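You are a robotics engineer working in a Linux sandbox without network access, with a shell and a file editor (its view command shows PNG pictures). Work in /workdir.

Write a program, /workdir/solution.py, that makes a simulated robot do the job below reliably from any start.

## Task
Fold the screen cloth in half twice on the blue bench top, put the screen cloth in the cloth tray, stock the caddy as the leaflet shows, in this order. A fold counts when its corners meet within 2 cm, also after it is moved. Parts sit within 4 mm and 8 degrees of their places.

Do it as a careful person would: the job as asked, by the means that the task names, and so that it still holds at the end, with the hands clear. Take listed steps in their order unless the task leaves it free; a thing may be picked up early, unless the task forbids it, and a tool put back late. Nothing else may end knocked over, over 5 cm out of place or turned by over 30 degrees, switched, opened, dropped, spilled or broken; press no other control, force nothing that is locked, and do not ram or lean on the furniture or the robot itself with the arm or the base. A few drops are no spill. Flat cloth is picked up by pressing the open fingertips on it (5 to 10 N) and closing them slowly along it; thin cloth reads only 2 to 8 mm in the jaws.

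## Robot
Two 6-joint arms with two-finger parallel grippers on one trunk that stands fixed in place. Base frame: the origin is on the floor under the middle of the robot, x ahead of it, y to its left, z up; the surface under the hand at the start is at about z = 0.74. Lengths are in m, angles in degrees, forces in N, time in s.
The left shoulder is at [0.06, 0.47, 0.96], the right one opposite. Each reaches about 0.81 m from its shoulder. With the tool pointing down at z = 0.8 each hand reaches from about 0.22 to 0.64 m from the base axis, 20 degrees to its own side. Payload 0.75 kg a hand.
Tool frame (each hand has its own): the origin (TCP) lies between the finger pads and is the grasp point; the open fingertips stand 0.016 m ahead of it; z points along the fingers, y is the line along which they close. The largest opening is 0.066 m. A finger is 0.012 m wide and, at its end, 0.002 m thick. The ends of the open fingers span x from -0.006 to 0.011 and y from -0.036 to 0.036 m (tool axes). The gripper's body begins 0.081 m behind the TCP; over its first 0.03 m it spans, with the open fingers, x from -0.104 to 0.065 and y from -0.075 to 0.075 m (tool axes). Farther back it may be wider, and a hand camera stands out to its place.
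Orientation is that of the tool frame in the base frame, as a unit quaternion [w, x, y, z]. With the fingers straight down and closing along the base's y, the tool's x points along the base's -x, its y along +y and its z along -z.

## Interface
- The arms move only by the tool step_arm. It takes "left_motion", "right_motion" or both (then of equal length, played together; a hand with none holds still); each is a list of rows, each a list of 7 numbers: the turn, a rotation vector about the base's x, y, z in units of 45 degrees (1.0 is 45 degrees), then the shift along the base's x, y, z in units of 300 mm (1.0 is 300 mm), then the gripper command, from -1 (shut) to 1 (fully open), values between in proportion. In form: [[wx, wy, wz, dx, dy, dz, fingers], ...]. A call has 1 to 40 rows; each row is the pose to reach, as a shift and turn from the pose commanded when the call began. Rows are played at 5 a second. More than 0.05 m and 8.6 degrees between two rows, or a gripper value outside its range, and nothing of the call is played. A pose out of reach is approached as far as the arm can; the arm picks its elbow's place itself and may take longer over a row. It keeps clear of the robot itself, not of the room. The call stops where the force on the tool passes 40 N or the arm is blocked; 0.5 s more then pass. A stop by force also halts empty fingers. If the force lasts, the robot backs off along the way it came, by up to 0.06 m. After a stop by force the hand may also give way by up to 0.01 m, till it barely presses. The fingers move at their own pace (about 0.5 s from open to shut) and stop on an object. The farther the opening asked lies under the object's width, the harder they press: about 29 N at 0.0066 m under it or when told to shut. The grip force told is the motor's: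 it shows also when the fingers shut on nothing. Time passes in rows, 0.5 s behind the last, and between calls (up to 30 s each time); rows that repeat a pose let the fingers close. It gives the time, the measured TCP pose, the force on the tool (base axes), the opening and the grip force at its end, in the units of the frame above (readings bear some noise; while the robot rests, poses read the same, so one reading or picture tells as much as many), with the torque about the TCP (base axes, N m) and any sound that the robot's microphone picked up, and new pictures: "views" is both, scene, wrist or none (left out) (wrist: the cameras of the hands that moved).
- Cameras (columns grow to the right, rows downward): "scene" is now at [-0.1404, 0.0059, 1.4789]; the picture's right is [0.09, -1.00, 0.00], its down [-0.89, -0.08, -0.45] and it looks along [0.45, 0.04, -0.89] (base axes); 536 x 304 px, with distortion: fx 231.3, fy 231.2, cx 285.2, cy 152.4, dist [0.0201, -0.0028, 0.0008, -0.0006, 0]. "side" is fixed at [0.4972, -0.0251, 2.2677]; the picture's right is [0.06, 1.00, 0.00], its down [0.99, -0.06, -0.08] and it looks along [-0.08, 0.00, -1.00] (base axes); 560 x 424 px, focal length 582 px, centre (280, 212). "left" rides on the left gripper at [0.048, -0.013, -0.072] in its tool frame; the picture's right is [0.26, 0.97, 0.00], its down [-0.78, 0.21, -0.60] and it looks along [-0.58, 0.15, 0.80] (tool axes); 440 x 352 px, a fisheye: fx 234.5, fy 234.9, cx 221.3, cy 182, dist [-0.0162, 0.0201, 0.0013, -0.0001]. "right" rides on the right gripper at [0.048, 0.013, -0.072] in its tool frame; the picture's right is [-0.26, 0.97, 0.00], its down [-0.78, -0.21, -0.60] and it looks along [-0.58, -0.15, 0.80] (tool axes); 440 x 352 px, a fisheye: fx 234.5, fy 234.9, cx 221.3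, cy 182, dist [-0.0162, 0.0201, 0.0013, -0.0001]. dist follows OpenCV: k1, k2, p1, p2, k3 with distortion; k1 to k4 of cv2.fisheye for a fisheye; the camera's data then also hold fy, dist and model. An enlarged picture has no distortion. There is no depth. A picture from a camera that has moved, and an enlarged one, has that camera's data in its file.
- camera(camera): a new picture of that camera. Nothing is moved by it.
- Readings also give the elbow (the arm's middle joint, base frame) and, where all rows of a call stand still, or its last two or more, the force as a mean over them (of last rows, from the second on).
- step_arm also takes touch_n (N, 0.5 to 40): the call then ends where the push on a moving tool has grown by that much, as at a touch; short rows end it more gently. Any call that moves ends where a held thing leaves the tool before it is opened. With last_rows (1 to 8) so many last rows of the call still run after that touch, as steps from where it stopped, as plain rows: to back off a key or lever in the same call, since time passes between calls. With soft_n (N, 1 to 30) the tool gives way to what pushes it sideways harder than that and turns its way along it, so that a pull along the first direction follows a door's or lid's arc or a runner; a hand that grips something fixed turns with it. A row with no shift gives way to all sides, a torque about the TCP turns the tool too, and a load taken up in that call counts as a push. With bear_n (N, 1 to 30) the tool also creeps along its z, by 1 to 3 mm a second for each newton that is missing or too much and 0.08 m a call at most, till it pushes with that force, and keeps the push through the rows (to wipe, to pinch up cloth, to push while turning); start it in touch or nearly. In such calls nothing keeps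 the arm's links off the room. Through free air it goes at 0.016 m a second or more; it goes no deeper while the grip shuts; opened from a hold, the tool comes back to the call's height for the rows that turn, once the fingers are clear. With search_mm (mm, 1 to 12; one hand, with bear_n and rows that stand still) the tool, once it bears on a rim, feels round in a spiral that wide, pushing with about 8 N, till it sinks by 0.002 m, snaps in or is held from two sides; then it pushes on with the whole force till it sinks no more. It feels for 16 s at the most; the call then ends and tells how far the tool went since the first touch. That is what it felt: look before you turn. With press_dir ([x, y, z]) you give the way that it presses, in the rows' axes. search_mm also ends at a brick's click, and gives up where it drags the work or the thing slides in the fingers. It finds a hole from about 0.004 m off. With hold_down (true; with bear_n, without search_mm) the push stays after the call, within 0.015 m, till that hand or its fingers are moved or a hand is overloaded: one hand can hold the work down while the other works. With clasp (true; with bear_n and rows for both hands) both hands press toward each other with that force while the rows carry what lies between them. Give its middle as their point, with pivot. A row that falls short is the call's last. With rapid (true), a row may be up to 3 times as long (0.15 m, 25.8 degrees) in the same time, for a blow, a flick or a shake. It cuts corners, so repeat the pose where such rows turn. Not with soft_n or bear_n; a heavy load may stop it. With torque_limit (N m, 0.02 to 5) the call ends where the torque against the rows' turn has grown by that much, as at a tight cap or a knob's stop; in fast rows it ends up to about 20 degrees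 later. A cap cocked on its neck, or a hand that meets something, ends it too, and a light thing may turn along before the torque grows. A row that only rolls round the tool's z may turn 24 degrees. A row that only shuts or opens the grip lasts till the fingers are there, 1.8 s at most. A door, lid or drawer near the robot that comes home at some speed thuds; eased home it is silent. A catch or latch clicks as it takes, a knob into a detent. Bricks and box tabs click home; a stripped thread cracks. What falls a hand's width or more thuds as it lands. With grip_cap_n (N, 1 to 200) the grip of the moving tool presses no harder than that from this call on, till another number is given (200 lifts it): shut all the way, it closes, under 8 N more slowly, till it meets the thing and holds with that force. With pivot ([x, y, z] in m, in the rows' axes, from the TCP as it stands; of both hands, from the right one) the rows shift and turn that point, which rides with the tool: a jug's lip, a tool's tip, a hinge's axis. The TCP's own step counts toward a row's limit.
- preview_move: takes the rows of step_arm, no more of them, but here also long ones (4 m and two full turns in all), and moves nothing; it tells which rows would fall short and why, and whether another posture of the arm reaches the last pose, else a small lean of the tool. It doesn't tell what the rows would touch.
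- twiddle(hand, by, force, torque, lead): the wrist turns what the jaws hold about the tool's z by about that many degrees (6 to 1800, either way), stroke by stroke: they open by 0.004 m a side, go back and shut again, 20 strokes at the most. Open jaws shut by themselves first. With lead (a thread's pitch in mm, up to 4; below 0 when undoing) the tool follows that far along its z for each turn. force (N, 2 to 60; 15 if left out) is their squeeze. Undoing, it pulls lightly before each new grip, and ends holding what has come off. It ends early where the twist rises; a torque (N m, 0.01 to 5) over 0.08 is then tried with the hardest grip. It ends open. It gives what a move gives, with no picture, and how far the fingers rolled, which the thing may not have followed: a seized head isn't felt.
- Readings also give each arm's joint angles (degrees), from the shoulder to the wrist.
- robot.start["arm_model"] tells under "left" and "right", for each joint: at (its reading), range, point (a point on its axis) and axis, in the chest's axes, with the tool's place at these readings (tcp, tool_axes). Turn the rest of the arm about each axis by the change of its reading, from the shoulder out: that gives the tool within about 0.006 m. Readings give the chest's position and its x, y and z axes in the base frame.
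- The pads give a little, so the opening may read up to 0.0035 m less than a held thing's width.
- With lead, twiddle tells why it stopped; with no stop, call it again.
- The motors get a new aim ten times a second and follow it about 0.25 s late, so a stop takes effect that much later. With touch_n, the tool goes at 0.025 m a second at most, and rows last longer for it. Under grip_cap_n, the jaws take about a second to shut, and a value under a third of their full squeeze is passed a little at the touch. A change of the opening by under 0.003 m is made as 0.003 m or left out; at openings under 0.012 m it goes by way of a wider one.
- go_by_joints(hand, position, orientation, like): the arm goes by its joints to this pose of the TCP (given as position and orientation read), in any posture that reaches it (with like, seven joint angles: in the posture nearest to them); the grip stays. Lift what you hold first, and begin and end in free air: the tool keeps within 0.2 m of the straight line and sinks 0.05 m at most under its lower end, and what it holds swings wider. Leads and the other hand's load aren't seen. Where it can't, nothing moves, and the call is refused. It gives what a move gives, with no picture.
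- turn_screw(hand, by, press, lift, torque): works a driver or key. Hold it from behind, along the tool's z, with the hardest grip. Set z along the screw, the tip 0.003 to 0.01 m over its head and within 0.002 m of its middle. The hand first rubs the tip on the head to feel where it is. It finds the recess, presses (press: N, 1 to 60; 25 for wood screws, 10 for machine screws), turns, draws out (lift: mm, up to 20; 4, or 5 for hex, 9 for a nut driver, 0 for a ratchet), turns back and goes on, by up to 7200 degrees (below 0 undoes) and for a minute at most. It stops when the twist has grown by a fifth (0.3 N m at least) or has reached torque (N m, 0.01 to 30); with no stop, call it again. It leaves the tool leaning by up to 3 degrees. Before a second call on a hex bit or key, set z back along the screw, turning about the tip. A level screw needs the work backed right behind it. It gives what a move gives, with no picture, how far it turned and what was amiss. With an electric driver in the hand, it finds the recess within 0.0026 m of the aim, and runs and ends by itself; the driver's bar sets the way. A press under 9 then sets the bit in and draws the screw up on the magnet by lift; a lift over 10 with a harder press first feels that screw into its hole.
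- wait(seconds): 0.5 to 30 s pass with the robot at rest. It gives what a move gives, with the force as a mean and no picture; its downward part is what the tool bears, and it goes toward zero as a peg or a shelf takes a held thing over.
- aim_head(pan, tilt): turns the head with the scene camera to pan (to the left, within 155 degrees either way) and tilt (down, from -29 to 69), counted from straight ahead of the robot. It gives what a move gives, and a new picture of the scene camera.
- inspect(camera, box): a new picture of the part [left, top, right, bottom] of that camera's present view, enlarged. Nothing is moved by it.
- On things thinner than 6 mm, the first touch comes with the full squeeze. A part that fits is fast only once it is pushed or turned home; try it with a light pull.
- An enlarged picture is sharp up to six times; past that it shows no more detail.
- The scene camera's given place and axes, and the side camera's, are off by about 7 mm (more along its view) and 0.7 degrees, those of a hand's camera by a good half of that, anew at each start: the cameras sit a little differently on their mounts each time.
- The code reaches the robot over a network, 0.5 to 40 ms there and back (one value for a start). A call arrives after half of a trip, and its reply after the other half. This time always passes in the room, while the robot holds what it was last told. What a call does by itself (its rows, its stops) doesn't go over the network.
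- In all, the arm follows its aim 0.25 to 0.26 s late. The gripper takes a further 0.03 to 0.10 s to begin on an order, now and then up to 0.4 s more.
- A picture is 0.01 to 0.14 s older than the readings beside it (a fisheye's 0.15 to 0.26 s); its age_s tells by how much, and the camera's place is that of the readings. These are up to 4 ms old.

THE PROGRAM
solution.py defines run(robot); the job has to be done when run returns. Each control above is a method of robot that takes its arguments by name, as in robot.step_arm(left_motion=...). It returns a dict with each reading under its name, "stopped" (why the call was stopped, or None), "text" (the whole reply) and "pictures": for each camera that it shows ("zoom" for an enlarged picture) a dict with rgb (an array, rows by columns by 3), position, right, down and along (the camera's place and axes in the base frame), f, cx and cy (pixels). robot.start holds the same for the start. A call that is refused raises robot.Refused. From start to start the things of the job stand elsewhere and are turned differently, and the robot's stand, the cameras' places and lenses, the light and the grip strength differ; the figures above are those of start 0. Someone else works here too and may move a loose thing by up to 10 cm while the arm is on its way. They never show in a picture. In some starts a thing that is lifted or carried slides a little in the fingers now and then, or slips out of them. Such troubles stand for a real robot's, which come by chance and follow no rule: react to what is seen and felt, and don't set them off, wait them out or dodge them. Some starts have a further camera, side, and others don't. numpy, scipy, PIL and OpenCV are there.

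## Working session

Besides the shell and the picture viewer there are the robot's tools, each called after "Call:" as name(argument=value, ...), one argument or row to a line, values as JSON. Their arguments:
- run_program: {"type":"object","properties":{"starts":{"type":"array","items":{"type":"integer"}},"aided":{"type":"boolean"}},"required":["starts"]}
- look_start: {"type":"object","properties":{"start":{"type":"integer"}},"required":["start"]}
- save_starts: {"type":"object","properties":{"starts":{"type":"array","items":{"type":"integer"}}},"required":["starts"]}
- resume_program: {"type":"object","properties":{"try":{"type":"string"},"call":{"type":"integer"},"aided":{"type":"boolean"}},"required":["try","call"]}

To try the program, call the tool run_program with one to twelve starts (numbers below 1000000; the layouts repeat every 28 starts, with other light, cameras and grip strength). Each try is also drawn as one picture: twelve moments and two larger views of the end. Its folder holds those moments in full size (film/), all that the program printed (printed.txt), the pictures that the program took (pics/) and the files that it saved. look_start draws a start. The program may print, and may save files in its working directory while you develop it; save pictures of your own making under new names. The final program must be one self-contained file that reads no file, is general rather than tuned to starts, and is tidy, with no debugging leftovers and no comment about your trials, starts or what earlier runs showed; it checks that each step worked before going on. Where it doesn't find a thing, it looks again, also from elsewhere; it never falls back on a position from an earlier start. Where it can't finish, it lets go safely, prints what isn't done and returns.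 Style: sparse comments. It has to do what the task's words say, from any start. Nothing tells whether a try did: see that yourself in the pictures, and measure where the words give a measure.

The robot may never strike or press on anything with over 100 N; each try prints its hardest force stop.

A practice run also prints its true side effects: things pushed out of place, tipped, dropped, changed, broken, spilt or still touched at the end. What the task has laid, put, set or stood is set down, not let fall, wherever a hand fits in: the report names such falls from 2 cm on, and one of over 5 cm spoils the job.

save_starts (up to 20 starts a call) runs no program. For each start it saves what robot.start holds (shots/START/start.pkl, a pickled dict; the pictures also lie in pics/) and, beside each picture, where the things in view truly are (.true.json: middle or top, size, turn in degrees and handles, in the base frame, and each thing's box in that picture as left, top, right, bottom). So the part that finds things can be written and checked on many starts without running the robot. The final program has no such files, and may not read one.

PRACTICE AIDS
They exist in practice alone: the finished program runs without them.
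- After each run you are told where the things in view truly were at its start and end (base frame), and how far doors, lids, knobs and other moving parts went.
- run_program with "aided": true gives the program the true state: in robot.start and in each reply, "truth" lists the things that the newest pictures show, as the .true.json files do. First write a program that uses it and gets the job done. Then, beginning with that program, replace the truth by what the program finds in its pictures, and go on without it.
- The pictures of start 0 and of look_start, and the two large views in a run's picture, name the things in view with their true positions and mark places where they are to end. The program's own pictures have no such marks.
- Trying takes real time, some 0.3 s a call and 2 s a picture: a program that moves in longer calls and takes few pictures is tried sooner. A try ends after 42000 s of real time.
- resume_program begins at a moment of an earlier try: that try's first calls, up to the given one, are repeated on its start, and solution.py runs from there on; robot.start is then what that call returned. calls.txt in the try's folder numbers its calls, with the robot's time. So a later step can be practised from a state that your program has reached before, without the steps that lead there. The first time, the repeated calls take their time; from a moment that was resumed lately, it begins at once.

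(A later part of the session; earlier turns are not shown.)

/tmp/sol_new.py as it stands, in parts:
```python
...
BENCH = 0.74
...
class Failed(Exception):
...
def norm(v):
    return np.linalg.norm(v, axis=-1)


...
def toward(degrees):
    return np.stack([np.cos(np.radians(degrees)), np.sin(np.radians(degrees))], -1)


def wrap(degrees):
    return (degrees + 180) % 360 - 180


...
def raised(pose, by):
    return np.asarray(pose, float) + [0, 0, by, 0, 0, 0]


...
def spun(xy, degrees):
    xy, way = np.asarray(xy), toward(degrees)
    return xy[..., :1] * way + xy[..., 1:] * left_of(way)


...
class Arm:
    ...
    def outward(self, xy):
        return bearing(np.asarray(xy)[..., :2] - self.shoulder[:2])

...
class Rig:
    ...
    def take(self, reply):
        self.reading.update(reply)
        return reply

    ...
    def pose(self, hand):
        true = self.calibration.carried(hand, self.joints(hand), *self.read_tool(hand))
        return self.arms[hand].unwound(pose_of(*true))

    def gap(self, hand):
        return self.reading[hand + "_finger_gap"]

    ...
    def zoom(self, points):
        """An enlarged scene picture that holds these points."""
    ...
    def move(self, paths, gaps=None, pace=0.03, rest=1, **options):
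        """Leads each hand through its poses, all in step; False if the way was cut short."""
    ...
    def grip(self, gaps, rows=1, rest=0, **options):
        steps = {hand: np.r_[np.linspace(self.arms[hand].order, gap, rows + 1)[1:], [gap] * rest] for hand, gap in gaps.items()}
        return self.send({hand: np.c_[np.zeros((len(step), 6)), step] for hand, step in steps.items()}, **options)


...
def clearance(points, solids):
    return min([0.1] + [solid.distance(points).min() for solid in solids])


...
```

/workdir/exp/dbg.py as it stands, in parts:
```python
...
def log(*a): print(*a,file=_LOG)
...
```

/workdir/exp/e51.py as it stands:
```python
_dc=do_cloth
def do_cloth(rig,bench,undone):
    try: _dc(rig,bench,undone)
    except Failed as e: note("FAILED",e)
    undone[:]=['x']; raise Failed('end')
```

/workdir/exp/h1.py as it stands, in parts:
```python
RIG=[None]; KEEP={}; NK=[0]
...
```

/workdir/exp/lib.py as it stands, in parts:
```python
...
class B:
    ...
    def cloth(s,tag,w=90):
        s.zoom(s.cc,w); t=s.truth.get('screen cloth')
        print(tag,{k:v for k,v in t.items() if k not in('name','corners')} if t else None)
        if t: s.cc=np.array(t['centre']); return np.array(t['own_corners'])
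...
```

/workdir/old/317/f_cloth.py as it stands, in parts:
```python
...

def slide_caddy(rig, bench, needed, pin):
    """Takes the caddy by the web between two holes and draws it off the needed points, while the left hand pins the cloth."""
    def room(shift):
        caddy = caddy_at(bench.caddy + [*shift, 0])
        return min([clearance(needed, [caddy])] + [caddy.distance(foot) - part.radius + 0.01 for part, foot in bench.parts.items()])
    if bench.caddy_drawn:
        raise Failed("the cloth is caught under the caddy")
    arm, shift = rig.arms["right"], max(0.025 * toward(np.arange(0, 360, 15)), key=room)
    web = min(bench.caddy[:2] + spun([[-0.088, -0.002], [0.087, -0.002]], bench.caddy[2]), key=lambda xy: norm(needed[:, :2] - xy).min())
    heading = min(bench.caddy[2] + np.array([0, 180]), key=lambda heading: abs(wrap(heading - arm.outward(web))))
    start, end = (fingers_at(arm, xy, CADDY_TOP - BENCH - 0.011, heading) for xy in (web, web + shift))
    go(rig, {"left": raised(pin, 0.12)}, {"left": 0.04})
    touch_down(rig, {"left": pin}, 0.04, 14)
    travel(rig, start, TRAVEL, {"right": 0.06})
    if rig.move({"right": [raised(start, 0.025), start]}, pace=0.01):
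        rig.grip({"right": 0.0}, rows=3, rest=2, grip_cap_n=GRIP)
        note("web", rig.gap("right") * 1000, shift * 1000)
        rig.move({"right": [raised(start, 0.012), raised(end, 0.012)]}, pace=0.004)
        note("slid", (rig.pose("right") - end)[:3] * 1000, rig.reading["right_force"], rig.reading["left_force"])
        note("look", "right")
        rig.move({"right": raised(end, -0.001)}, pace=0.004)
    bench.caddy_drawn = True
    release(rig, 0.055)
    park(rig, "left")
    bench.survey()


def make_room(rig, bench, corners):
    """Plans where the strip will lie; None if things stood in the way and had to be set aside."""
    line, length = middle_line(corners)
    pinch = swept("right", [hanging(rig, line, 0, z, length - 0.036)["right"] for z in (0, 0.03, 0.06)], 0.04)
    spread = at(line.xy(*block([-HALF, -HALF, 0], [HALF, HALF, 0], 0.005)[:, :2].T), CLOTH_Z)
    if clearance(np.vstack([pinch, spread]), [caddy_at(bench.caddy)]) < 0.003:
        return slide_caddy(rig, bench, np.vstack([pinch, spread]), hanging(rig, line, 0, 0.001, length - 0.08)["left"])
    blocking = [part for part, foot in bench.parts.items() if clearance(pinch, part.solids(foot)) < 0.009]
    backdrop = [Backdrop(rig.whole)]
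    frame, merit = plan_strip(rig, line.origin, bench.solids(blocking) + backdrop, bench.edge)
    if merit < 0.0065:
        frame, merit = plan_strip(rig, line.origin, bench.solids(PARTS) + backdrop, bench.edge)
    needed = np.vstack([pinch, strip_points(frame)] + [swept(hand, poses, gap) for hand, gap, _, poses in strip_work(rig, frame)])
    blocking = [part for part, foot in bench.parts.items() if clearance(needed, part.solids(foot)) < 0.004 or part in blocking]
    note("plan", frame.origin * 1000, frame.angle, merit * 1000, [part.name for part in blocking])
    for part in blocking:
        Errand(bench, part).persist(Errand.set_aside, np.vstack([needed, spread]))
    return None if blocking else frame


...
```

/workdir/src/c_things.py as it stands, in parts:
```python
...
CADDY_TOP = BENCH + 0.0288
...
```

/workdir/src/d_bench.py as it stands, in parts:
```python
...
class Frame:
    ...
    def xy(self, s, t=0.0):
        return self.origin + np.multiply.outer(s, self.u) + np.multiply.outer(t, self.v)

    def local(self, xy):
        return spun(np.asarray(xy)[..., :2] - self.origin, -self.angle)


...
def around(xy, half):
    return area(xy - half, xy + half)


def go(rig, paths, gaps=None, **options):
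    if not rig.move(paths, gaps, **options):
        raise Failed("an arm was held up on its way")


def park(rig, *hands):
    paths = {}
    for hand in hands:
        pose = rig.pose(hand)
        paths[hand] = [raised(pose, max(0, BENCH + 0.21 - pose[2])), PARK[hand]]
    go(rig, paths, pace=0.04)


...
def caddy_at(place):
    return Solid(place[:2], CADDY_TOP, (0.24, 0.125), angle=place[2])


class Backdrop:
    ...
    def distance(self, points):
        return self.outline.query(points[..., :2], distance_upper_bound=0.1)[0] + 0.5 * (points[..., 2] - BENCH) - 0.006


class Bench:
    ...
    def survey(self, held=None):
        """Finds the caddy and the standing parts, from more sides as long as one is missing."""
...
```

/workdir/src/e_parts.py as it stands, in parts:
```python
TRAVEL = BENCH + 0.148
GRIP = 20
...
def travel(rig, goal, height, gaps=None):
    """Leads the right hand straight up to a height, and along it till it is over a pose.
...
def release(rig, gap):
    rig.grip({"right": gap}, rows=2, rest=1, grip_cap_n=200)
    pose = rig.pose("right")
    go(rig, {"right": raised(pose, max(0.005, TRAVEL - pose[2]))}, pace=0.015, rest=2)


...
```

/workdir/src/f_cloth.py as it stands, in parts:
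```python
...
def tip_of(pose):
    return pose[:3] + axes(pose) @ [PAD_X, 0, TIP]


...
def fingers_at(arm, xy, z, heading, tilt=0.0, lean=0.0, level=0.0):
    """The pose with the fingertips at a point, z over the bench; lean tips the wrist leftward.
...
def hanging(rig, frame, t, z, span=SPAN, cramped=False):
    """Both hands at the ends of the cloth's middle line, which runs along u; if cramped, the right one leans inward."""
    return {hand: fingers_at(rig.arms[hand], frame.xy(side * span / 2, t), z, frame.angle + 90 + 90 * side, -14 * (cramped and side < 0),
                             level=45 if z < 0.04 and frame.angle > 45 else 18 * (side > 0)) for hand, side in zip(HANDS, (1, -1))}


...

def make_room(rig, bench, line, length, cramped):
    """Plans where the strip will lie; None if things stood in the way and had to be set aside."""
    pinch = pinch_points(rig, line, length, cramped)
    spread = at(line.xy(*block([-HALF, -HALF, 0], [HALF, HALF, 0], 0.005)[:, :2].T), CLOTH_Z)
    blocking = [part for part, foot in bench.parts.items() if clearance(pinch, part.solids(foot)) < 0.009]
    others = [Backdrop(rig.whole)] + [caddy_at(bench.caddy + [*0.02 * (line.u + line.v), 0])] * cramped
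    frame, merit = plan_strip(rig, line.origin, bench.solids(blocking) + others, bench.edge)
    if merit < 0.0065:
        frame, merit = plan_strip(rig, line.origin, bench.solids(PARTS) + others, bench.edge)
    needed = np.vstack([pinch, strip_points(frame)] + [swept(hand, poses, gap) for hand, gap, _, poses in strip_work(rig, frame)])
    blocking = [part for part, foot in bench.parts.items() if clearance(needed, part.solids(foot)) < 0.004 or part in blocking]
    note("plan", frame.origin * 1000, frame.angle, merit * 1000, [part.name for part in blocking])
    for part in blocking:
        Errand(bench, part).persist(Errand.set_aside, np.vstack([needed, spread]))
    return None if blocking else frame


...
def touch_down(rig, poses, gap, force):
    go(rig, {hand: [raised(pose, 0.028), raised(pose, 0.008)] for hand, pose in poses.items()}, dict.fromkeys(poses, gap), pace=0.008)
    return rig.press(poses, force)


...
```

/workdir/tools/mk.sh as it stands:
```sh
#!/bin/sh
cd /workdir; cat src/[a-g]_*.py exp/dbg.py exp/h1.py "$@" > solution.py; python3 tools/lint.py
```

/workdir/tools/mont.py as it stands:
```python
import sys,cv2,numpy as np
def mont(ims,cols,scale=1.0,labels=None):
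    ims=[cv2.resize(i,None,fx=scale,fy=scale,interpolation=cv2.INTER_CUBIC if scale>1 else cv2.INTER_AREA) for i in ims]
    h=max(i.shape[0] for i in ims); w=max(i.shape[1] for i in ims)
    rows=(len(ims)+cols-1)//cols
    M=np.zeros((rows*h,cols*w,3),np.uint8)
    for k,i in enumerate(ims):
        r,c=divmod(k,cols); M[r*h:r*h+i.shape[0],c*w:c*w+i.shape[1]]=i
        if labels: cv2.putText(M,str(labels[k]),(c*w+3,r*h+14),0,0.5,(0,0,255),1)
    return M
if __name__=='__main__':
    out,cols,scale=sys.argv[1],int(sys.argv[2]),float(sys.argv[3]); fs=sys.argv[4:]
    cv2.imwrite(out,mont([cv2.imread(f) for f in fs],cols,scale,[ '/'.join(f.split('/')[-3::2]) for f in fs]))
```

```bash
cd /workdir; for s in 53 137 81; do echo "=== $s"; sed -n 3,17p runs/322_start$s/log.txt | cut -c1-200; done; ls runs/322_start137/s_*z.png | tr '\n' ' '; python3 tools/mont.py v/m1.png 2 1.2 $(ls runs/322_start53/s_*z.png | tail -2) $(ls runs/322_start137/s_*z.png | tail -2); diff old/317/d_bench.py src/d_bench.py; sed -n 80,185p src/d_bench.py
```

```text
=== 53
var 1 snag -0.024999999999999994 [0.4363 0.0239] 90.23221603768584
ready 46 [ 10.8 -26.3] [-190.9  -70.3] 0.04 [0.6, -0.5, 24.0] [2.3, 0.7, 4.8] cloth [ 287.  172.  287. -126.  585. -122.  584.  168.] caddy [ 483. -249.] 75.0
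SAVE ready 47
pull1 50 [ 10.8 -26.2] [-191.3  -69.3] 0.04 [-1.9, 1.6, 23.1] [11.6, 9.6, -9.0] cloth [ 287.  172.  287. -126.  584. -124.  584.  168.] caddy [ 482. -250.] 75.0
pull2 53 [ 10.7 -26.2] [-193.1  -69.2] 0.04 [-2.7, 3.4, 23.5] [10.2, 8.6, -7.9] cloth [ 287.  172.  287. -126.  583. -125.  584.  168.] caddy [ 482. -252.] 75.0
pull3 56 [ 10.7 -26.2] [-195.8  -69. ] 0.04 [-2.9, 3.5, 23.2] [10.5, 9.7, -9.3] cloth [ 287.  172.  287. -126.  582. -125.  584.  168.] caddy [ 481. -254.] 74.0
pull4 59 [ 10.7 -26.2] [-197.4  -68.7] 0.04 [-4.3, 3.6, 23.5] [11.6, 12.2, -8.7] cloth [ 287.  172.  288. -126.  580. -125.  584.  168.] caddy [ 481. -255.] 74.0
pull5 62 [ 10.7 -26.3] [-197.8  -68.2] 0.04 [-3.0, 3.4, 22.6] [-7.6, 1.3, 3.9] cloth [ 287.  172.  288. -126.  579. -126.  584.  168.] caddy [ 480. -256.] 75.0
pull6 65 [ 10.7 -26.2] [-200.8  -68.5] 0.04 [-3.2, 2.9, 23.0] [6.8, 10.1, -8.7] cloth [ 287.  171.  289. -126.  578. -126.  583.  168.] caddy [ 480. -258.] 74.0
pull7 68 [ 10.5 -26.2] [-203.2  -67.1] 0.04 [-3.0, 3.6, 23.1] [8.7, 13.4, -8.1] cloth [ 287.  171.  289. -126.  577. -126.  583.  167.] caddy [ 479. -260.] 74.0
pull8 71 [ 10.4 -26.3] [-203.5  -67. ] 0.04 [-3.1, 3.2, 23.1] [7.0, 13.4, 1.6] cloth [ 287.  171.  289. -126.  577. -126.  583.  167.] caddy [ 479. -261.] 74.0
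pull9 74 [ 10.4 -26.3] [-203.6  -67. ] 0.04 [-3.1, 3.5, 22.4] [8.7, 16.5, 4.0] cloth [ 287.  171.  289. -126.  577. -126.  583.  167.] caddy [ 479. -261.] 74.0
MOVED call 75 cleaning caddy [0.479, -0.261, 0.754] [0.48, -0.273, 0.754]
pull10 77 [ 10.5 -26.3] [-220.2  -69.7] 0.04 [-4.0, 3.2, 23.0] [7.4, 7.9, -8.3] cloth [ 287.  171.  290. -126.  577. -127.  583.  167.] caddy [ 481. -277.] 74.0
pull11 80 [ 10.5 -26.5] [-220.2  -69.9] 0.04 [-2.5, 2.9, 23.3] [-10.7, -3.6, 7.8] cloth [ 287.  171.  290. -126.  577. -127.  583.  167.] caddy [ 481. -277.] 74.0
=== 137
var 1 snag -0.024999999999999994 [0.4348 0.0225] 90.64329294017074
ready 49 [  9.7 -24.2] [-190.4  -70.7] 0.04 [0.4, -0.5, 26.2] [-4.4, -1.7, 4.9] cloth [ 287.  172.  287. -126.  586. -121.  584.  168.] caddy [ 483. -250.] 74.0
SAVE ready 50
pull1 53 [  9.6 -24. ] [-190.5  -70.4] 0.04 [-3.3, 3.6, 27.5] [8.3, 7.8, -7.5] cloth [ 287.  172.  287. -126.  586. -121.  584.  168.] caddy [ 483. -250.] 74.0
pull2 56 [  9.6 -24. ] [-191.7  -69.4] 0.04 [-4.1, 4.4, 27.3] [10.0, 9.0, -9.5] cloth [ 287.  172.  287. -126.  585. -123.  584.  168.] caddy [ 482. -251.] 75.0
pull3 59 [  9.6 -24. ] [-195.   -69.3] 0.04 [-4.4, 5.6, 27.2] [9.9, 10.3, -8.7] cloth [ 287.  172.  287. -126.  583. -124.  584.  168.] caddy [ 482. -254.] 74.0
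pull4 62 [  9.6 -24.1] [-196.   -67.8] 0.04 [-4.1, 4.1, 26.1] [-5.8, 2.1, 2.9] cloth [ 287.  172.  287. -126.  581. -125.  584.  168.] caddy [ 481. -255.] 74.0
pull5 65 [  9.6 -24.1] [-198.7  -68.5] 0.04 [-4.5, 5.5, 26.4] [7.4, 9.3, -8.2] cloth [ 287.  171.  289. -126.  580. -126.  584.  168.] caddy [ 481. -257.] 74.0
pull6 68 [  9.5 -24.1] [-200.9  -68.6] 0.04 [-4.3, 4.9, 26.2] [5.1, 8.8, -8.5] cloth [ 287.  171.  291. -127.  580. -126.  584.  167.] caddy [ 481. -259.] 74.0
pull7 71 [  9.4 -24.1] [-202.3  -68.9] 0.0398 [-4.4, 4.4, 25.9] [4.2, 9.6, -8.9] cloth [ 287.  170.  293. -127.  580. -126.  583.  167.] caddy [ 481. -260.] 74.0
pull8 74 [  9.5 -24.1] [-209.2  -71.6] 0.04 [-4.4, 5.7, 27.2] [10.0, 9.4, -7.7] cloth [ 288.  170.  294. -129.  580. -126.  583.  167.] caddy [ 483. -267.] 73.0
pull9 77 [  9.4 -24.2] [-213.   -71.2] 0.04 [-4.5, 5.5, 26.5] [8.2, 11.6, 4.1] cloth [ 288.  170.  294. -129.  580. -126.  583.  167.] caddy [ 483. -270.] 73.0
pull10 80 [  9.4 -24.1] [-213.2  -71. ] 0.04 [-3.9, 4.8, 26.5] [3.5, 9.0, 1.0] cloth [ 288.  170.  294. -129.  580. -126.  583.  167.] caddy [ 483. -270.] 73.0
pull11 83 [  9.5 -24.1] [-220.6  -71.8] 0.04 [-3.6, 5.5, 26.0] [4.8, 6.4, -8.6] cloth [ 288.  170.  294. -129.  580. -126.  583.  167.] caddy [ 484. -278.] 74.0
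pull12 86 [  9.5 -24.1] [-220.8  -71.6] 0.04 [-4.2, 5.1, 27.0] [4.3, 4.8, -3.0] cloth [ 288.  170.  294. -129.  580. -126.  583.  167.] caddy [ 484. -278.] 74.0
=== 81
var 2 snag -0.024999999999999994 [0.4325 0.0267] 90.70779716561483
ready 46 [125.6  -1.1] [-194.1  -70.2] 0.0026 [3.5, -3.1, -5.1] [-6.7, -5.1, 3.3] cloth [ 306.  177.  287. -122.  585. -121.  564.  176.] caddy [ 482. -249.] 75.0
SAVE ready 47
pull1 50 [124.3  -2.1] [-195.1  -69.1] 0.0026 [3.3, -3.3, -3.6] [10.2, 8.8, -9.4] cloth [ 308.  177.  287. -122.  584. -123.  564.  175.] caddy [ 481. -250.] 75.0
pull2 53 [124.   -2.9] [-195.3  -69.1] 0.0026 [2.3, -2.5, -3.8] [6.9, 8.4, 1.4] cloth [ 309.  177.  286. -121.  583. -123.  564.  175.] caddy [ 481. -250.] 75.0
pull3 56 [123.3  -3.4] [-199.   -67.6] 0.0026 [1.9, -2.3, -2.6] [8.4, 8.7, -8.6] cloth [ 310.  178.  285. -121.  582. -125.  565.  173.] caddy [ 480. -254.] 75.0
pull4 59 [123.3  -3.8] [-201.5  -68.9] 0.0026 [2.1, -1.4, -1.3] [7.1, 8.3, -8.5] cloth [ 311.  178.  285. -121.  583. -125.  565.  173.] caddy [ 481. -256.] 74.0
pull5 62 [123.   -3.8] [-204.4  -69.3] 0.0026 [1.6, -0.4, -1.4] [9.2, 9.0, -8.7] cloth [ 311.  177.  286. -122.  583. -126.  565.  172.] caddy [ 481. -259.] 74.0
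pull6 65 [122.7  -4.1] [-209.4  -68.8] 0.0026 [0.4, -0.4, -1.5] [4.6, 6.1, -7.8] cloth [ 312.  175.  286. -124.  583. -129.  566.  168.] caddy [ 480. -264.] 74.0
pull7 68 [122.6  -4.3] [-209.7  -69. ] 0.0026 [1.2, -0.4, -0.3] [1.0, 5.0, 8.5] cloth [ 313.  175.  286. -124.  583. -129.  566.  168.] caddy [ 480. -264.] 74.0
pull8 71 [122.4  -4.2] [-212.8  -70.2] 0.0026 [0.3, -1.4, -0.3] [7.7, 7.3, -7.8] cloth [ 313.  173.  288. -125.  583. -130.  565.  167.] caddy [ 481. -267.] 74.0
pull9 74 [122.4  -4.6] [-216.4  -70.7] 0.0026 [0.8, 0.2, -0.5] [8.7, 9.2, -7.0] cloth [ 313.  173.  288. -125.  583. -130.  565.  167.] caddy [ 482. -270.] 74.0
pull10 77 [122.3  -4.7] [-217.8  -70.5] 0.0026 [0.5, -1.3, -0.7] [4.2, 8.7, 7.1] cloth [ 313.  173.  288. -125.  583. -130.  565.  167.] caddy [ 482. -271.] 74.0
pull11 80 [122.2  -4.8] [-218.   -70.2] 0.0026 [0.3, -1.1, -0.5] [10.2, 11.4, 1.9] cloth [ 313.  173.  288. -125.  583. -130.  565.  167.] caddy [ 482. -272.] 74.0
pull12 83 [122.2  -4.6] [-225.   -71.2] 0.0026 [0.4, -0.1, -0.5] [5.5, 7.7, -7.8] cloth [ 313.  173.  288. -125.  583. -130.  565.  167.] caddy [ 483. -278.] 74.0
runs/322_start137/s_004z.png runs/322_start137/s_014z.png runs/322_start137/s_016z.png runs/322_start137/s_026z.png runs/322_start137/s_027z.png runs/322_start137/s_029z.png runs/322_start137/s_034z.png runs/322_start137/s_049z.png runs/322_start137/s_053z.png runs/322_start137/s_056z.png runs/322_start137/s_059z.png runs/322_start137/s_062z.png runs/322_start137/s_065z.png runs/322_start137/s_068z.png runs/322_start137/s_071z.png runs/322_start137/s_074z.png runs/322_start137/s_077z.png runs/322_start137/s_080z.png runs/322_start137/s_083z.png runs/322_start137/s_086z.png runs/322_start137/s_089z.png runs/322_start137/s_092z.png runs/322_start137/s_095z.png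 runs/322_start137/s_098z.png runs/322_start137/s_101z.png runs/322_start137/s_104z.png runs/322_start137/s_109z.png 87d86
<         self.caddy_drawn = False


class Bench:
    """Where the things were last seen; parts holds the feet of those that stand on the bench."""

    def __init__(self, rig):
        self.rig, self.parts, self.seated, self.caddy, self.tray, self.edge = rig, {}, [], None, None, None

    def hole(self, part):
        return at(self.caddy[:2] + spun(part.hole, self.caddy[2]), HOLE_FLOOR)

    def solids(self, but=()):
        tray = Solid(self.tray.origin, TRAY_TOP, (TRAY_SIDE, TRAY_SIDE), angle=self.tray.angle)
        feet = [(part, foot) for part, foot in self.parts.items() if part not in but] + [(part, self.hole(part)) for part in self.seated]
        return [TRUNK, caddy_at(self.caddy), tray] + [solid for part, foot in feet for solid in part.solids(foot)]

    def see_tray(self):
        for pan in (0, 25):
            self.rig.aim_head(pan, 50)
            view = self.rig.zoom(area(*LEFT_SIDE))
            self.tray, self.edge = find_tray(view), find_edge(view)
            note("tray", self, view)
            if self.tray is not None:
                return self.rig.aim_head(0, 50)
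        raise Failed("the cloth tray is not to be seen")

    def survey(self, held=None):
        """Finds the caddy and the standing parts, from more sides as long as one is missing."""
        park(self.rig, "right")
        self.rig.aim_head(0, 50)
        views, wanted = [self.rig.zoom(area(*RIGHT_SIDE, BENCH + 0.04))], [part for part in PARTS if part not in self.seated + [held]]
        for pose in LOOKOUTS:
            go(self.rig, {"right": pose}, rest=2, pace=0.04)
            views.append(self.rig.wrist("right"))
            self.caddy, sure = find_caddy(views, *RIGHT_SIDE)
            found = {part: find_standing(part, views, *RIGHT_SIDE, self.solids(PARTS)) for part in wanted}
            self.parts = {part: foot for part, (foot, evidence) in found.items() if evidence > 0.4}
            note("parts", self, sure, found, views)
            if sure > 0.1 - 0.008 * len(self.seated) and len(self.parts) == len(wanted):
                return

    def is_disturbed(self, view):
        """Whether a hand camera sees a standing part away from its place."""
        found = [(find_standing(part, [view], foot[:2] - 0.11, foot[:2] + 0.11, self.solids([part])), foot) for part, foot in self.parts.items()]
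        note("others", " ".join("%.2f/%.0f" % (sure, 1000 * norm(now - foot)) for (now, sure), foot in found))
        return any(sure > 0.6 and norm(now - foot) > 0.03 for (now, sure), foot in found)


def see_cloth(rig):
    """An enlarged picture of the cloth."""
    for pan in (0, 20, -20):
        rig.aim_head(pan, 50)
        whole = rig.scene()
        plan, xy = plan_view(yellow(whole.rgb).astype(np.float32), whole, (0.17, -0.4), (0.8, 0.75), BENCH, 0.005)
        points = xy[largest(plan > 0.5)]
        if len(points) > 400:
            return rig.zoom(area(points.min(0) - 0.04, points.max(0) + 0.04))
    raise Failed("the screen cloth is not to be seen")


def corners_in(rig, view):
    """The spread cloth's corners: far left, near left, near right, far right."""
    corners = quad_corners(*rim_on_bench(rig.calibration.place(view), *cloth_rim(view)))
    if corners is None:
        raise Failed("the screen cloth does not lie spread out")
    return corners


def see_packet(rig, expected):
    """The frame at the folded cloth's middle: the expected one, unless the cloth is seen to lie elsewhere."""
    view = see_cloth(rig)
    pixels = np.argwhere(largest(yellow(blur(view.rgb, 1))))[::3, ::-1]
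    middle, sides, angle = cv2.minAreaRect(np.float32(view.ground(pixels, BENCH + 0.008)))
    note("packet", expected.local(middle) * 1000, np.array(sides) * 1000, float((angle - expected.angle + 45) % 90 - 45))
    if max(sides) > CLOTH_SIDE / 2 + 0.055:
        raise Failed("the cloth does not lie folded in four")
    if norm(expected.local(middle)) < 0.022:
        return expected
    return Frame(middle, expected.angle + (angle - expected.angle + 45) % 90 - 45)


def has_moved(rig, before, now):
    """Whether the cloth's rim, as far as it is seen now, has left its place."""
    (known, known_normals), (points, normals) = (rim_on_bench(rig.calibration.place(view), *cloth_rim(view)) for view in (before, now))
    return len(points) > 40 and np.mean(cKDTree(np.c_[known, 0.02 * known_normals]).query(np.c_[points, 0.02 * normals])[0] > 0.008) > 0.3


def calibrate(rig, hand, side):
    """Ties a hand to the scene camera by looking at the cloth from four sides."""
    arm = rig.arms[hand]
    for _ in range(3):
        scene, views = see_cloth(rig), []
        middle = corners_in(rig, scene).mean(0)
        for back, aside, z, twist, tilt, roll in ((0.01, 0.19, 0.92, -10, 0, 0), (0.12, 0.16, 0.99, -25, 10, 8),
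                                                  (0.13, 0.1, 0.91, 30, 0, -8), (0.19, -0.04, 0.96, -15, 12, 0)):
            out = np.array([max(0.27, middle[0] - back), middle[1] + side * aside]) - arm.shoulder[:2]
            xy = arm.shoulder[:2] + unit(out) * min(norm(out), 0.55)
            go(rig, {hand: np.r_[xy, z, bearing(middle - xy) + side * twist, tilt, side * roll]}, rest=2, pace=0.04)
            views.append(rig.wrist(hand))
        park(rig, hand)
        tips = find_tips(views)
        if tips is not None and not has_moved(rig, scene, rig.zoom(around(middle, 0.25))):
            rig.calibration.add_tips(views[-1], *tips)
            if sum(match_rim(rig, view, scene) for view in views) >= 3:
                return
    raise Failed(f"the {hand} hand's camera does not agree with the head's")
```

View /workdir/v/m1.png

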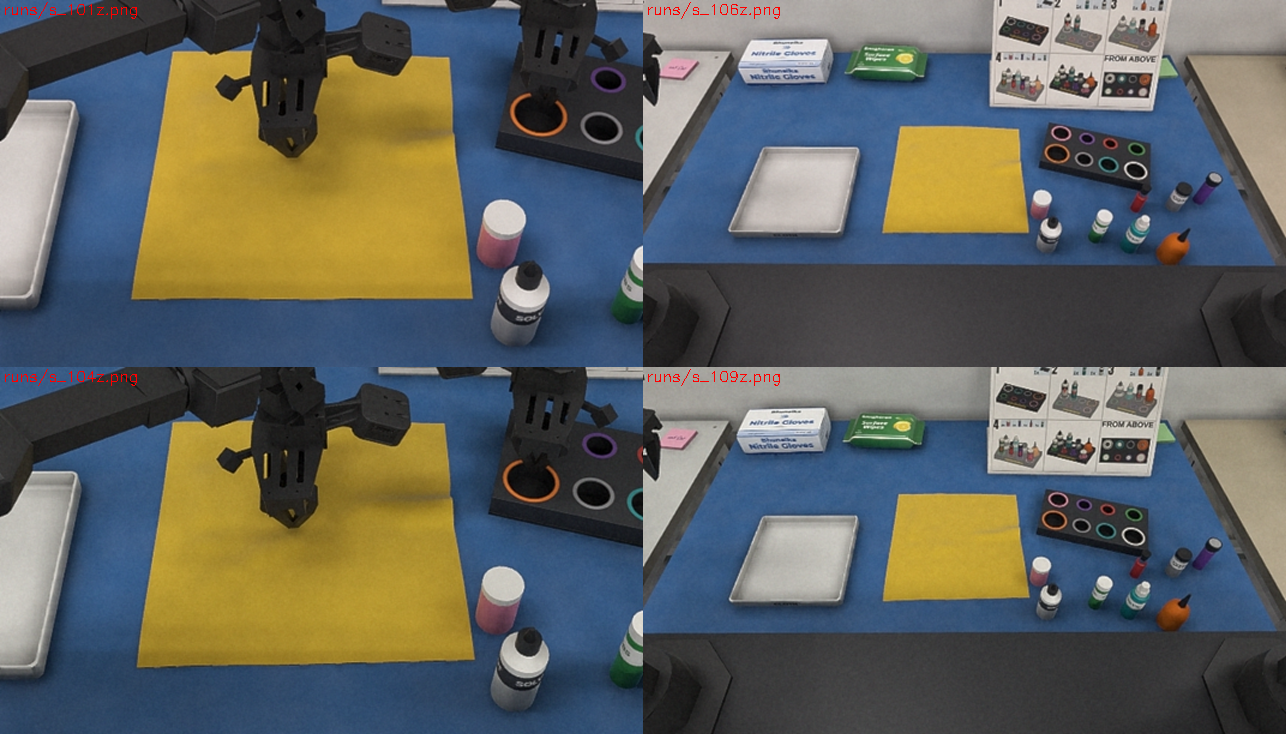

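```bash
cd /workdir && mkdir -p old/321 && cp src/*.py old/321/ && for f in src/*.py; do cmp -s $f old/317/$(basename $f) || echo differs $f; done; cp old/317/f_cloth.py old/317/d_bench.py src/ && cat tools/ed.py && python3 - <<'E'
import re
p='/workdir/src/f_cloth.py'; s=open(p).read()
a=s.index('def slide_caddy'); b=s.index('def make_room')
new='''def slide_caddy(rig, bench, needed, line):
    """Takes the caddy by the web between two holes and slides it off the needed points, while the left hand pins the cloth.

    An edge that is caught under it yields only to a slow, steady pull.
    """
    def room(shift):
        caddy = caddy_at(bench.caddy + [*shift, 0])
        gaps = [clearance(needed, [caddy])] + [caddy.distance(foot) - part.radius + 0.005 for part, foot in bench.parts.items()]
        return min(*gaps, 0.01) - 0.1 * shift @ line.u
    if bench.caddy_slides == 2:
        raise Failed("the cloth is caught under the caddy")
    bench.caddy_slides += 1
    arm, shift = rig.arms["right"], max(0.024 * toward(np.arange(0, 360, 5)), key=room)
    web = min(bench.caddy[:2] + spun([[-0.088, -0.002], [0.087, -0.002]], bench.caddy[2]), key=lambda xy: norm(needed[:, :2] - xy).min())
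    heading = min(bench.caddy[2] + np.array([0, 180]), key=lambda heading: abs(wrap(heading - arm.outward(web))))
    hold, pin = fingers_at(arm, web, CADDY_TOP - BENCH - 0.011, heading), hanging(rig, line, 0, 0.001, PIN)["left"]
    go(rig, {"left": raised(pin, 0.12)}, {"left": 0.04})
    touch_down(rig, {"left": pin}, 0.04, 20)
    travel(rig, hold, TRAVEL, {"right": 0.06})
    if rig.move({"right": [raised(hold, 0.025), hold]}, pace=0.01):
        rig.grip({"right": 0.0}, rows=3, rest=2, grip_cap_n=GRIP)
        note("web", rig.gap("right") * 1000, shift * 1000, room(shift) * 1000)
        hold = rig.pose("right")
        for share in np.arange(1, 13) / 12:
            rig.move({"right": hold + [*share * shift, 0, 0, 0, 0]}, pace=0.002)
            rig.take(rig.robot.wait(seconds=WAIT))
            note("slid", line)
    release(rig, 0.055)
    go(rig, {"left": raised(pin, 0.03)}, pace=0.006)
    park(rig, "left")
    bench.survey()


'''
s=s[:a]+new+s[b:]
s=s.replace('''np.vstack([pinch, spread]), hanging(rig, line, 0, 0.001, length - 0.08)["left"])''','np.vstack([pinch, spread]), line)')
open(p,'w').write(s)
p='/workdir/src/d_bench.py'; s=open(p).read(); s=s.replace('self.caddy_drawn = False','self.caddy_slides = 0'); open(p,'w').write(s)
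E
cat > exp/e96.py <<'E'
PIN,WAIT=[(0.2,12),(0.04,15),(0.2,20)][K%3]
_n=note
def note(tag,*a):
    if tag=='slid' and isinstance(a[0],Frame):
        rig=RIG[0]; line=a[0]; rig.zoom(around(line.xy(-0.02),0.2)); T=rig.robot.T; c=np.array(T['screen cloth']['own_corners'])*1000
        log('slid',PIN,WAIT,(line.local(tip_of(rig.pose('right')))*1000).round(1),'cloth',c[:,:2].round().ravel(),'caddy',np.round(np.array(T['cleaning caddy']['centre'])*1000)[:2],T['cleaning caddy']['yaw'])
    else: _n(tag,*a)
E
sh tools/mk.sh exp/e51.py exp/e96.py; grep -n "def make_room" -A22 src/f_cloth.py; python3 -c "
for s in (249,277,305,333,361,389): print(s,s//28%3)"
```

```text
differs src/d_bench.py
differs src/f_cloth.py
def sub(path,*pairs):
    s=open(path).read()
    for a,b in zip(pairs[::2],pairs[1::2]):
        assert s.count(a)==1,(s.count(a),a)
        s=s.replace(a,b)
    open(path,'w').write(s)
143:def make_room(rig, bench, corners):
144-    """Plans where the strip will lie; None if things stood in the way and had to be set aside."""
145-    line, length = middle_line(corners)
146-    pinch = swept("right", [hanging(rig, line, 0, z, length - 0.036)["right"] for z in (0, 0.03, 0.06)], 0.04)
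147-    spread = at(line.xy(*block([-HALF, -HALF, 0], [HALF, HALF, 0], 0.005)[:, :2].T), CLOTH_Z)
148-    if clearance(np.vstack([pinch, spread]), [caddy_at(bench.caddy)]) < 0.003:
149-        return slide_caddy(rig, bench, np.vstack([pinch, spread]), line)
150-    blocking = [part for part, foot in bench.parts.items() if clearance(pinch, part.solids(foot)) < 0.009]
151-    backdrop = [Backdrop(rig.whole)]
152-    frame, merit = plan_strip(rig, line.origin, bench.solids(blocking) + backdrop, bench.edge)
153-    if merit < 0.0065:
154-        frame, merit = plan_strip(rig, line.origin, bench.solids(PARTS) + backdrop, bench.edge)
155-    needed = np.vstack([pinch, strip_points(frame)] + [swept(hand, poses, gap) for hand, gap, _, poses in strip_work(rig, frame)])
156-    blocking = [part for part, foot in bench.parts.items() if clearance(needed, part.solids(foot)) < 0.004 or part in blocking]
157-    note("plan", frame.origin * 1000, frame.angle, merit * 1000, [part.name for part in blocking])
158-    for part in blocking:
159-        Errand(bench, part).persist(Errand.set_aside, np.vstack([needed, spread]))
160-    return None if blocking else frame
161-
162-
163-def rim_in(view, frame, ground=blue, height=0.0):
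164-    points, normals = rim_on_bench(view, *cloth_rim(view, ground), CLOTH_Z + height)
165-    return frame.local(points), spun(normals, -frame.angle)
249 2
277 0
305 1
333 2
361 0
389 1
```

Call:
run_program(
  starts=[249,277,305,333,361,389],
  aided=true,
)

```text
start 249: the program ran to its end; ended at 552 s after 222 calls; force stops 0; side effects: none; picture: runs/323_start249/film.png
truly, at the start (base frame, m): screen cloth middle [0.437, 0.023, 0.741], its own corners [[0.287, 0.172, 0.741], [0.287, -0.126, 0.741], [0.586, -0.121, 0.742], [0.584, 0.168, 0.741]], 99% lying open; blue bench top top [0.535, 0.025, 0.74], turned -90.0 degrees; cloth tray inside top [0.385, 0.36, 0.744], turned -90.0 degrees; cleaning caddy middle [0.483, -0.25, 0.754], turned 74.0 degrees; solvent bottle middle [0.263, -0.158, 0.793], turned -45.0 degrees; screen spray middle [0.259, -0.321, 0.794], turned 25.0 degrees; finger cot tube middle [0.354, -0.44, 0.775], turned -103.0 degrees; air blower middle [0.24, -0.394, 0.794], turned 101.0 degrees; swab tube middle [0.278, -0.258, 0.783], turned -22.0 degrees; lens brush middle [0.348, -0.358, 0.78], turned 124.0 degrees; inspection torch middle [0.37, -0.501, 0.782], turned 43.0 degrees; sticker tub middle [0.337, -0.151, 0.769], turned 112.0 degrees; leaflet middle [0.746, -0.27, 0.873], turned -92.0 degrees
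truly, at the end (base frame, m): screen cloth middle [0.376, 0.39, 0.748], its own corners [[0.444, 0.324, 0.746], [0.435, 0.303, 0.745], [0.441, 0.319, 0.747], [0.439, 0.328, 0.745]], 26% lying open; blue bench top top [0.535, 0.025, 0.74], turned -90.0 degrees; cloth tray inside top [0.385, 0.36, 0.744], turned -90.0 degrees; cleaning caddy middle [0.482, -0.273, 0.754], turned 74.0 degrees; solvent bottle middle [0.263, -0.158, 0.793], turned -45.0 degrees; screen spray middle [0.259, -0.321, 0.794], turned 25.0 degrees; finger cot tube middle [0.354, -0.44, 0.775], turned -103.0 degrees; air blower middle [0.24, -0.394, 0.794], turned 101.0 degrees; swab tube middle [0.278, -0.258, 0.783], turned -22.0 degrees; lens brush middle [0.348, -0.358, 0.78], turned 124.0 degrees; inspection torch middle [0.37, -0.501, 0.782], turned 43.0 degrees; sticker tub middle [0.337, -0.151, 0.769], turned 112.0 degrees; cloth tray middle [0.385, 0.36, 0.752], turned -90.0 degrees; red lead middle [0.342, -0.915, 0.742]; red power plug middle [0.49, -0.88, 0.745], turned -90.0 degrees
Stopped: end. Not done: x.

start 277: the program ran to its end; ended at 486 s after 251 calls; force stops 0; side effects: none; picture: runs/323_start277/film.png
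truly, at the start (base frame, m): screen cloth middle [0.437, 0.023, 0.741], its own corners [[0.287, 0.172, 0.741], [0.287, -0.126, 0.741], [0.586, -0.121, 0.742], [0.584, 0.168, 0.741]], 99% lying open; blue bench top top [0.535, 0.025, 0.74], turned -90.0 degrees; cloth tray inside top [0.385, 0.36, 0.744], turned -90.0 degrees; cleaning caddy middle [0.483, -0.249, 0.754], turned 74.0 degrees; solvent bottle middle [0.263, -0.158, 0.793], turned -45.0 degrees; screen spray middle [0.26, -0.321, 0.794], turned 25.0 degrees; finger cot tube middle [0.355, -0.44, 0.775], turned -103.0 degrees; air blower middle [0.24, -0.394, 0.794], turned 101.0 degrees; swab tube middle [0.279, -0.258, 0.783], turned -22.0 degrees; lens brush middle [0.348, -0.358, 0.78], turned 124.0 degrees; inspection torch middle [0.37, -0.501, 0.782], turned 43.0 degrees; sticker tub middle [0.337, -0.151, 0.769], turned 112.0 degrees; cloth tray middle [0.385, 0.36, 0.752], turned -90.0 degrees
truly, at the end (base frame, m): screen cloth middle [0.384, 0.374, 0.748], its own corners [[0.452, 0.3, 0.747], [0.45, 0.297, 0.748], [0.452, 0.309, 0.758], [0.447, 0.304, 0.745]], 27% lying open; blue bench top top [0.535, 0.025, 0.74], turned -90.0 degrees; cloth tray inside top [0.385, 0.36, 0.744], turned -90.0 degrees; cleaning caddy middle [0.482, -0.274, 0.754], turned 74.0 degrees; solvent bottle middle [0.263, -0.158, 0.793], turned -45.0 degrees; screen spray middle [0.26, -0.321, 0.794], turned 25.0 degrees; finger cot tube middle [0.355, -0.44, 0.775], turned -103.0 degrees; air blower middle [0.24, -0.394, 0.794], turned 101.0 degrees; swab tube middle [0.279, -0.258, 0.783], turned -22.0 degrees; lens brush middle [0.348, -0.358, 0.78], turned 124.0 degrees; inspection torch middle [0.37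, -0.501, 0.782], turned 43.0 degrees; sticker tub middle [0.337, -0.151, 0.769], turned 112.0 degrees; cloth tray middle [0.385, 0.36, 0.752], turned -90.0 degrees; red lead middle [0.342, -0.915, 0.742]; red power plug middle [0.49, -0.88, 0.745], turned -90.0 degrees
Stopped: end. Not done: x.

start 305: the program ran to its end; ended at 485 s after 217 calls; force stops 0; side effects: none; picture: runs/323_start305/film.png
truly, at the start (base frame, m): screen cloth middle [0.437, 0.023, 0.741], its own corners [[0.287, 0.172, 0.741], [0.287, -0.126, 0.741], [0.586, -0.121, 0.742], [0.584, 0.168, 0.741]], 99% lying open; blue bench top top [0.535, 0.025, 0.74], turned -90.0 degrees; cloth tray inside top [0.385, 0.36, 0.744], turned -90.0 degrees; cleaning caddy middle [0.483, -0.25, 0.754], turned 74.0 degrees; solvent bottle middle [0.263, -0.158, 0.793], turned -45.0 degrees; screen spray middle [0.259, -0.321, 0.794], turned 25.0 degrees; finger cot tube middle [0.354, -0.44, 0.775], turned -103.0 degrees; air blower middle [0.24, -0.394, 0.794], turned 101.0 degrees; swab tube middle [0.278, -0.258, 0.783], turned -22.0 degrees; lens brush middle [0.348, -0.358, 0.78], turned 124.0 degrees; inspection torch middle [0.37, -0.501, 0.782], turned 43.0 degrees; sticker tub middle [0.337, -0.151, 0.769], turned 112.0 degrees; cloth tray middle [0.385, 0.36, 0.752], turned -90.0 degrees
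truly, at the end (base frame, m): screen cloth middle [0.381, 0.368, 0.748], its own corners [[0.447, 0.292, 0.746], [0.444, 0.29, 0.753], [0.447, 0.303, 0.759], [0.443, 0.295, 0.745]], 27% lying open; blue bench top top [0.535, 0.025, 0.74], turned -90.0 degrees; cloth tray inside top [0.385, 0.36, 0.744], turned -90.0 degrees; cleaning caddy middle [0.483, -0.272, 0.754], turned 74.0 degrees; solvent bottle middle [0.263, -0.158, 0.793], turned -45.0 degrees; screen spray middle [0.259, -0.321, 0.794], turned 25.0 degrees; finger cot tube middle [0.354, -0.44, 0.775], turned -103.0 degrees; air blower middle [0.24, -0.394, 0.794], turned 101.0 degrees; swab tube middle [0.278, -0.258, 0.783], turned -22.0 degrees; lens brush middle [0.348, -0.358, 0.78], turned 124.0 degrees; inspection torch middle [0.37, -0.501, 0.782], turned 43.0 degrees; sticker tub middle [0.337, -0.151, 0.769], turned 112.0 degrees; cloth tray middle [0.385, 0.36, 0.752], turned -90.0 degrees; red lead middle [0.342, -0.915, 0.742]; red power plug middle [0.49, -0.88, 0.745], turned -90.0 degrees
Stopped: end. Not done: x.

start 333: the program ran to its end; ended at 555 s after 217 calls; force stops 0; side effects: none; picture: runs/323_start333/film.png
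truly, at the start (base frame, m): screen cloth middle [0.437, 0.023, 0.741], its own corners [[0.287, 0.172, 0.741], [0.287, -0.126, 0.741], [0.586, -0.121, 0.742], [0.584, 0.168, 0.741]], 99% lying open; blue bench top top [0.535, 0.025, 0.74], turned -90.0 degrees; cloth tray inside top [0.385, 0.36, 0.744], turned -90.0 degrees; cleaning caddy middle [0.483, -0.249, 0.754], turned 74.0 degrees; solvent bottle middle [0.263, -0.158, 0.793], turned -45.0 degrees; screen spray middle [0.26, -0.321, 0.794], turned 25.0 degrees; finger cot tube middle [0.355, -0.44, 0.775], turned -103.0 degrees; air blower middle [0.24, -0.394, 0.794], turned 101.0 degrees; swab tube middle [0.279, -0.258, 0.783], turned -22.0 degrees; lens brush middle [0.348, -0.358, 0.78], turned 124.0 degrees; inspection torch middle [0.37, -0.501, 0.782], turned 43.0 degrees; sticker tub middle [0.337, -0.151, 0.769], turned 112.0 degrees; leaflet middle [0.746, -0.27, 0.873], turned -92.0 degrees; cloth tray middle [0.385, 0.36, 0.752], turned -90.0 degrees
truly, at the end (base frame, m): screen cloth middle [0.379, 0.384, 0.748], its own corners [[0.447, 0.31, 0.747], [0.442, 0.307, 0.748], [0.442, 0.315, 0.76], [0.444, 0.314, 0.745]], 26% lying open; blue bench top top [0.535, 0.025, 0.74], turned -90.0 degrees; cloth tray inside top [0.385, 0.36, 0.744], turned -90.0 degrees; cleaning caddy middle [0.484, -0.275, 0.754], turned 75.0 degrees; solvent bottle middle [0.263, -0.158, 0.793], turned -45.0 degrees; screen spray middle [0.26, -0.321, 0.794], turned 25.0 degrees; finger cot tube middle [0.355, -0.44, 0.775], turned -103.0 degrees; air blower middle [0.24, -0.394, 0.794], turned 101.0 degrees; swab tube middle [0.279, -0.258, 0.783], turned -22.0 degrees; lens brush middle [0.348, -0.358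, 0.78], turned 124.0 degrees; inspection torch middle [0.37, -0.501, 0.782], turned 43.0 degrees; sticker tub middle [0.337, -0.151, 0.769], turned 112.0 degrees; cloth tray middle [0.385, 0.36, 0.752], turned -90.0 degrees; red lead middle [0.342, -0.915, 0.742]; red power plug middle [0.49, -0.88, 0.745], turned -90.0 degrees
Stopped: end. Not done: x.

start 361: the program ran to its end; ended at 460 s after 217 calls; force stops 0; side effects: none; picture: runs/323_start361/film.png
truly, at the start (base frame, m): screen cloth middle [0.437, 0.023, 0.741], its own corners [[0.287, 0.172, 0.741], [0.287, -0.126, 0.741], [0.586, -0.121, 0.742], [0.584, 0.168, 0.741]], 99% lying open; blue bench top top [0.535, 0.025, 0.74], turned -90.0 degrees; cloth tray inside top [0.385, 0.36, 0.744], turned -90.0 degrees; cleaning caddy middle [0.483, -0.25, 0.754], turned 74.0 degrees; solvent bottle middle [0.263, -0.158, 0.793], turned -45.0 degrees; screen spray middle [0.259, -0.321, 0.794], turned 25.0 degrees; finger cot tube middle [0.354, -0.44, 0.775], turned -103.0 degrees; air blower middle [0.24, -0.394, 0.794], turned 101.0 degrees; swab tube middle [0.278, -0.258, 0.783], turned -22.0 degrees; lens brush middle [0.348, -0.358, 0.78], turned 124.0 degrees; inspection torch middle [0.37, -0.501, 0.782], turned 43.0 degrees; sticker tub middle [0.337, -0.151, 0.769], turned 112.0 degrees; leaflet middle [0.746, -0.27, 0.873], turned -92.0 degrees
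truly, at the end (base frame, m): screen cloth middle [0.369, 0.375, 0.748], its own corners [[0.437, 0.299, 0.746], [0.434, 0.296, 0.756], [0.435, 0.309, 0.759], [0.427, 0.304, 0.745]], 26% lying open; blue bench top top [0.535, 0.025, 0.74], turned -90.0 degrees; cloth tray inside top [0.385, 0.36, 0.744], turned -90.0 degrees; cleaning caddy middle [0.483, -0.275, 0.754], turned 74.0 degrees; solvent bottle middle [0.263, -0.158, 0.793], turned -45.0 degrees; screen spray middle [0.259, -0.321, 0.794], turned 25.0 degrees; finger cot tube middle [0.354, -0.44, 0.775], turned -103.0 degrees; air blower middle [0.24, -0.394, 0.794], turned 101.0 degrees; swab tube middle [0.278, -0.258, 0.783], turned -22.0 degrees; lens brush middle [0.348, -0.358, 0.78], turned 124.0 degrees; inspection torch middle [0.37, -0.501, 0.782], turned 43.0 degrees; sticker tub middle [0.337, -0.151, 0.769], turned 112.0 degrees; cloth tray middle [0.385, 0.36, 0.752], turned -90.0 degrees; red lead middle [0.342, -0.915, 0.742]; red power plug middle [0.49, -0.88, 0.745], turned -90.0 degrees
Stopped: end. Not done: x.

start 389: the program ran to its end; ended at 519 s after 240 calls; force stops 0; side effects: none; picture: runs/323_start389/film.png
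truly, at the start (base frame, m): screen cloth middle [0.437, 0.023, 0.741], its own corners [[0.287, 0.172, 0.741], [0.287, -0.126, 0.741], [0.586, -0.121, 0.742], [0.584, 0.168, 0.741]], 99% lying open; blue bench top top [0.535, 0.025, 0.74], turned -90.0 degrees; cloth tray inside top [0.385, 0.36, 0.744], turned -90.0 degrees; cleaning caddy middle [0.483, -0.25, 0.754], turned 74.0 degrees; solvent bottle middle [0.263, -0.158, 0.793], turned -45.0 degrees; screen spray middle [0.259, -0.321, 0.794], turned 25.0 degrees; finger cot tube middle [0.354, -0.44, 0.775], turned -103.0 degrees; air blower middle [0.24, -0.394, 0.794], turned 101.0 degrees; swab tube middle [0.278, -0.258, 0.783], turned -22.0 degrees; lens brush middle [0.348, -0.358, 0.78], turned 124.0 degrees; inspection torch middle [0.37, -0.501, 0.782], turned 43.0 degrees; sticker tub middle [0.337, -0.151, 0.769], turned 112.0 degrees; cloth tray middle [0.385, 0.36, 0.752], turned -90.0 degrees; leaflet middle [0.746, -0.27, 0.873], turned -92.0 degrees
truly, at the end (base frame, m): screen cloth middle [0.376, 0.373, 0.748], its own corners [[0.448, 0.3, 0.747], [0.443, 0.302, 0.748], [0.444, 0.312, 0.753], [0.44, 0.302, 0.745]], 26% lying open; blue bench top top [0.535, 0.025, 0.74], turned -90.0 degrees; cloth tray inside top [0.385, 0.36, 0.744], turned -90.0 degrees; cleaning caddy middle [0.482, -0.273, 0.754], turned 74.0 degrees; solvent bottle middle [0.263, -0.158, 0.793], turned -45.0 degrees; screen spray middle [0.259, -0.321, 0.794], turned 25.0 degrees; finger cot tube middle [0.354, -0.44, 0.775], turned -103.0 degrees; air blower middle [0.24, -0.394, 0.794], turned 101.0 degrees; swab tube middle [0.278, -0.258, 0.783], turned -22.0 degrees; lens brush middle [0.348, -0.358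, 0.78], turned 124.0 degrees; inspection torch middle [0.37, -0.501, 0.782], turned 43.0 degrees; sticker tub middle [0.337, -0.151, 0.769], turned 112.0 degrees; cloth tray middle [0.385, 0.36, 0.752], turned -90.0 degrees; red lead middle [0.342, -0.915, 0.742]; red power plug middle [0.49, -0.88, 0.745], turned -90.0 degrees
Stopped: end. Not done: x.
```

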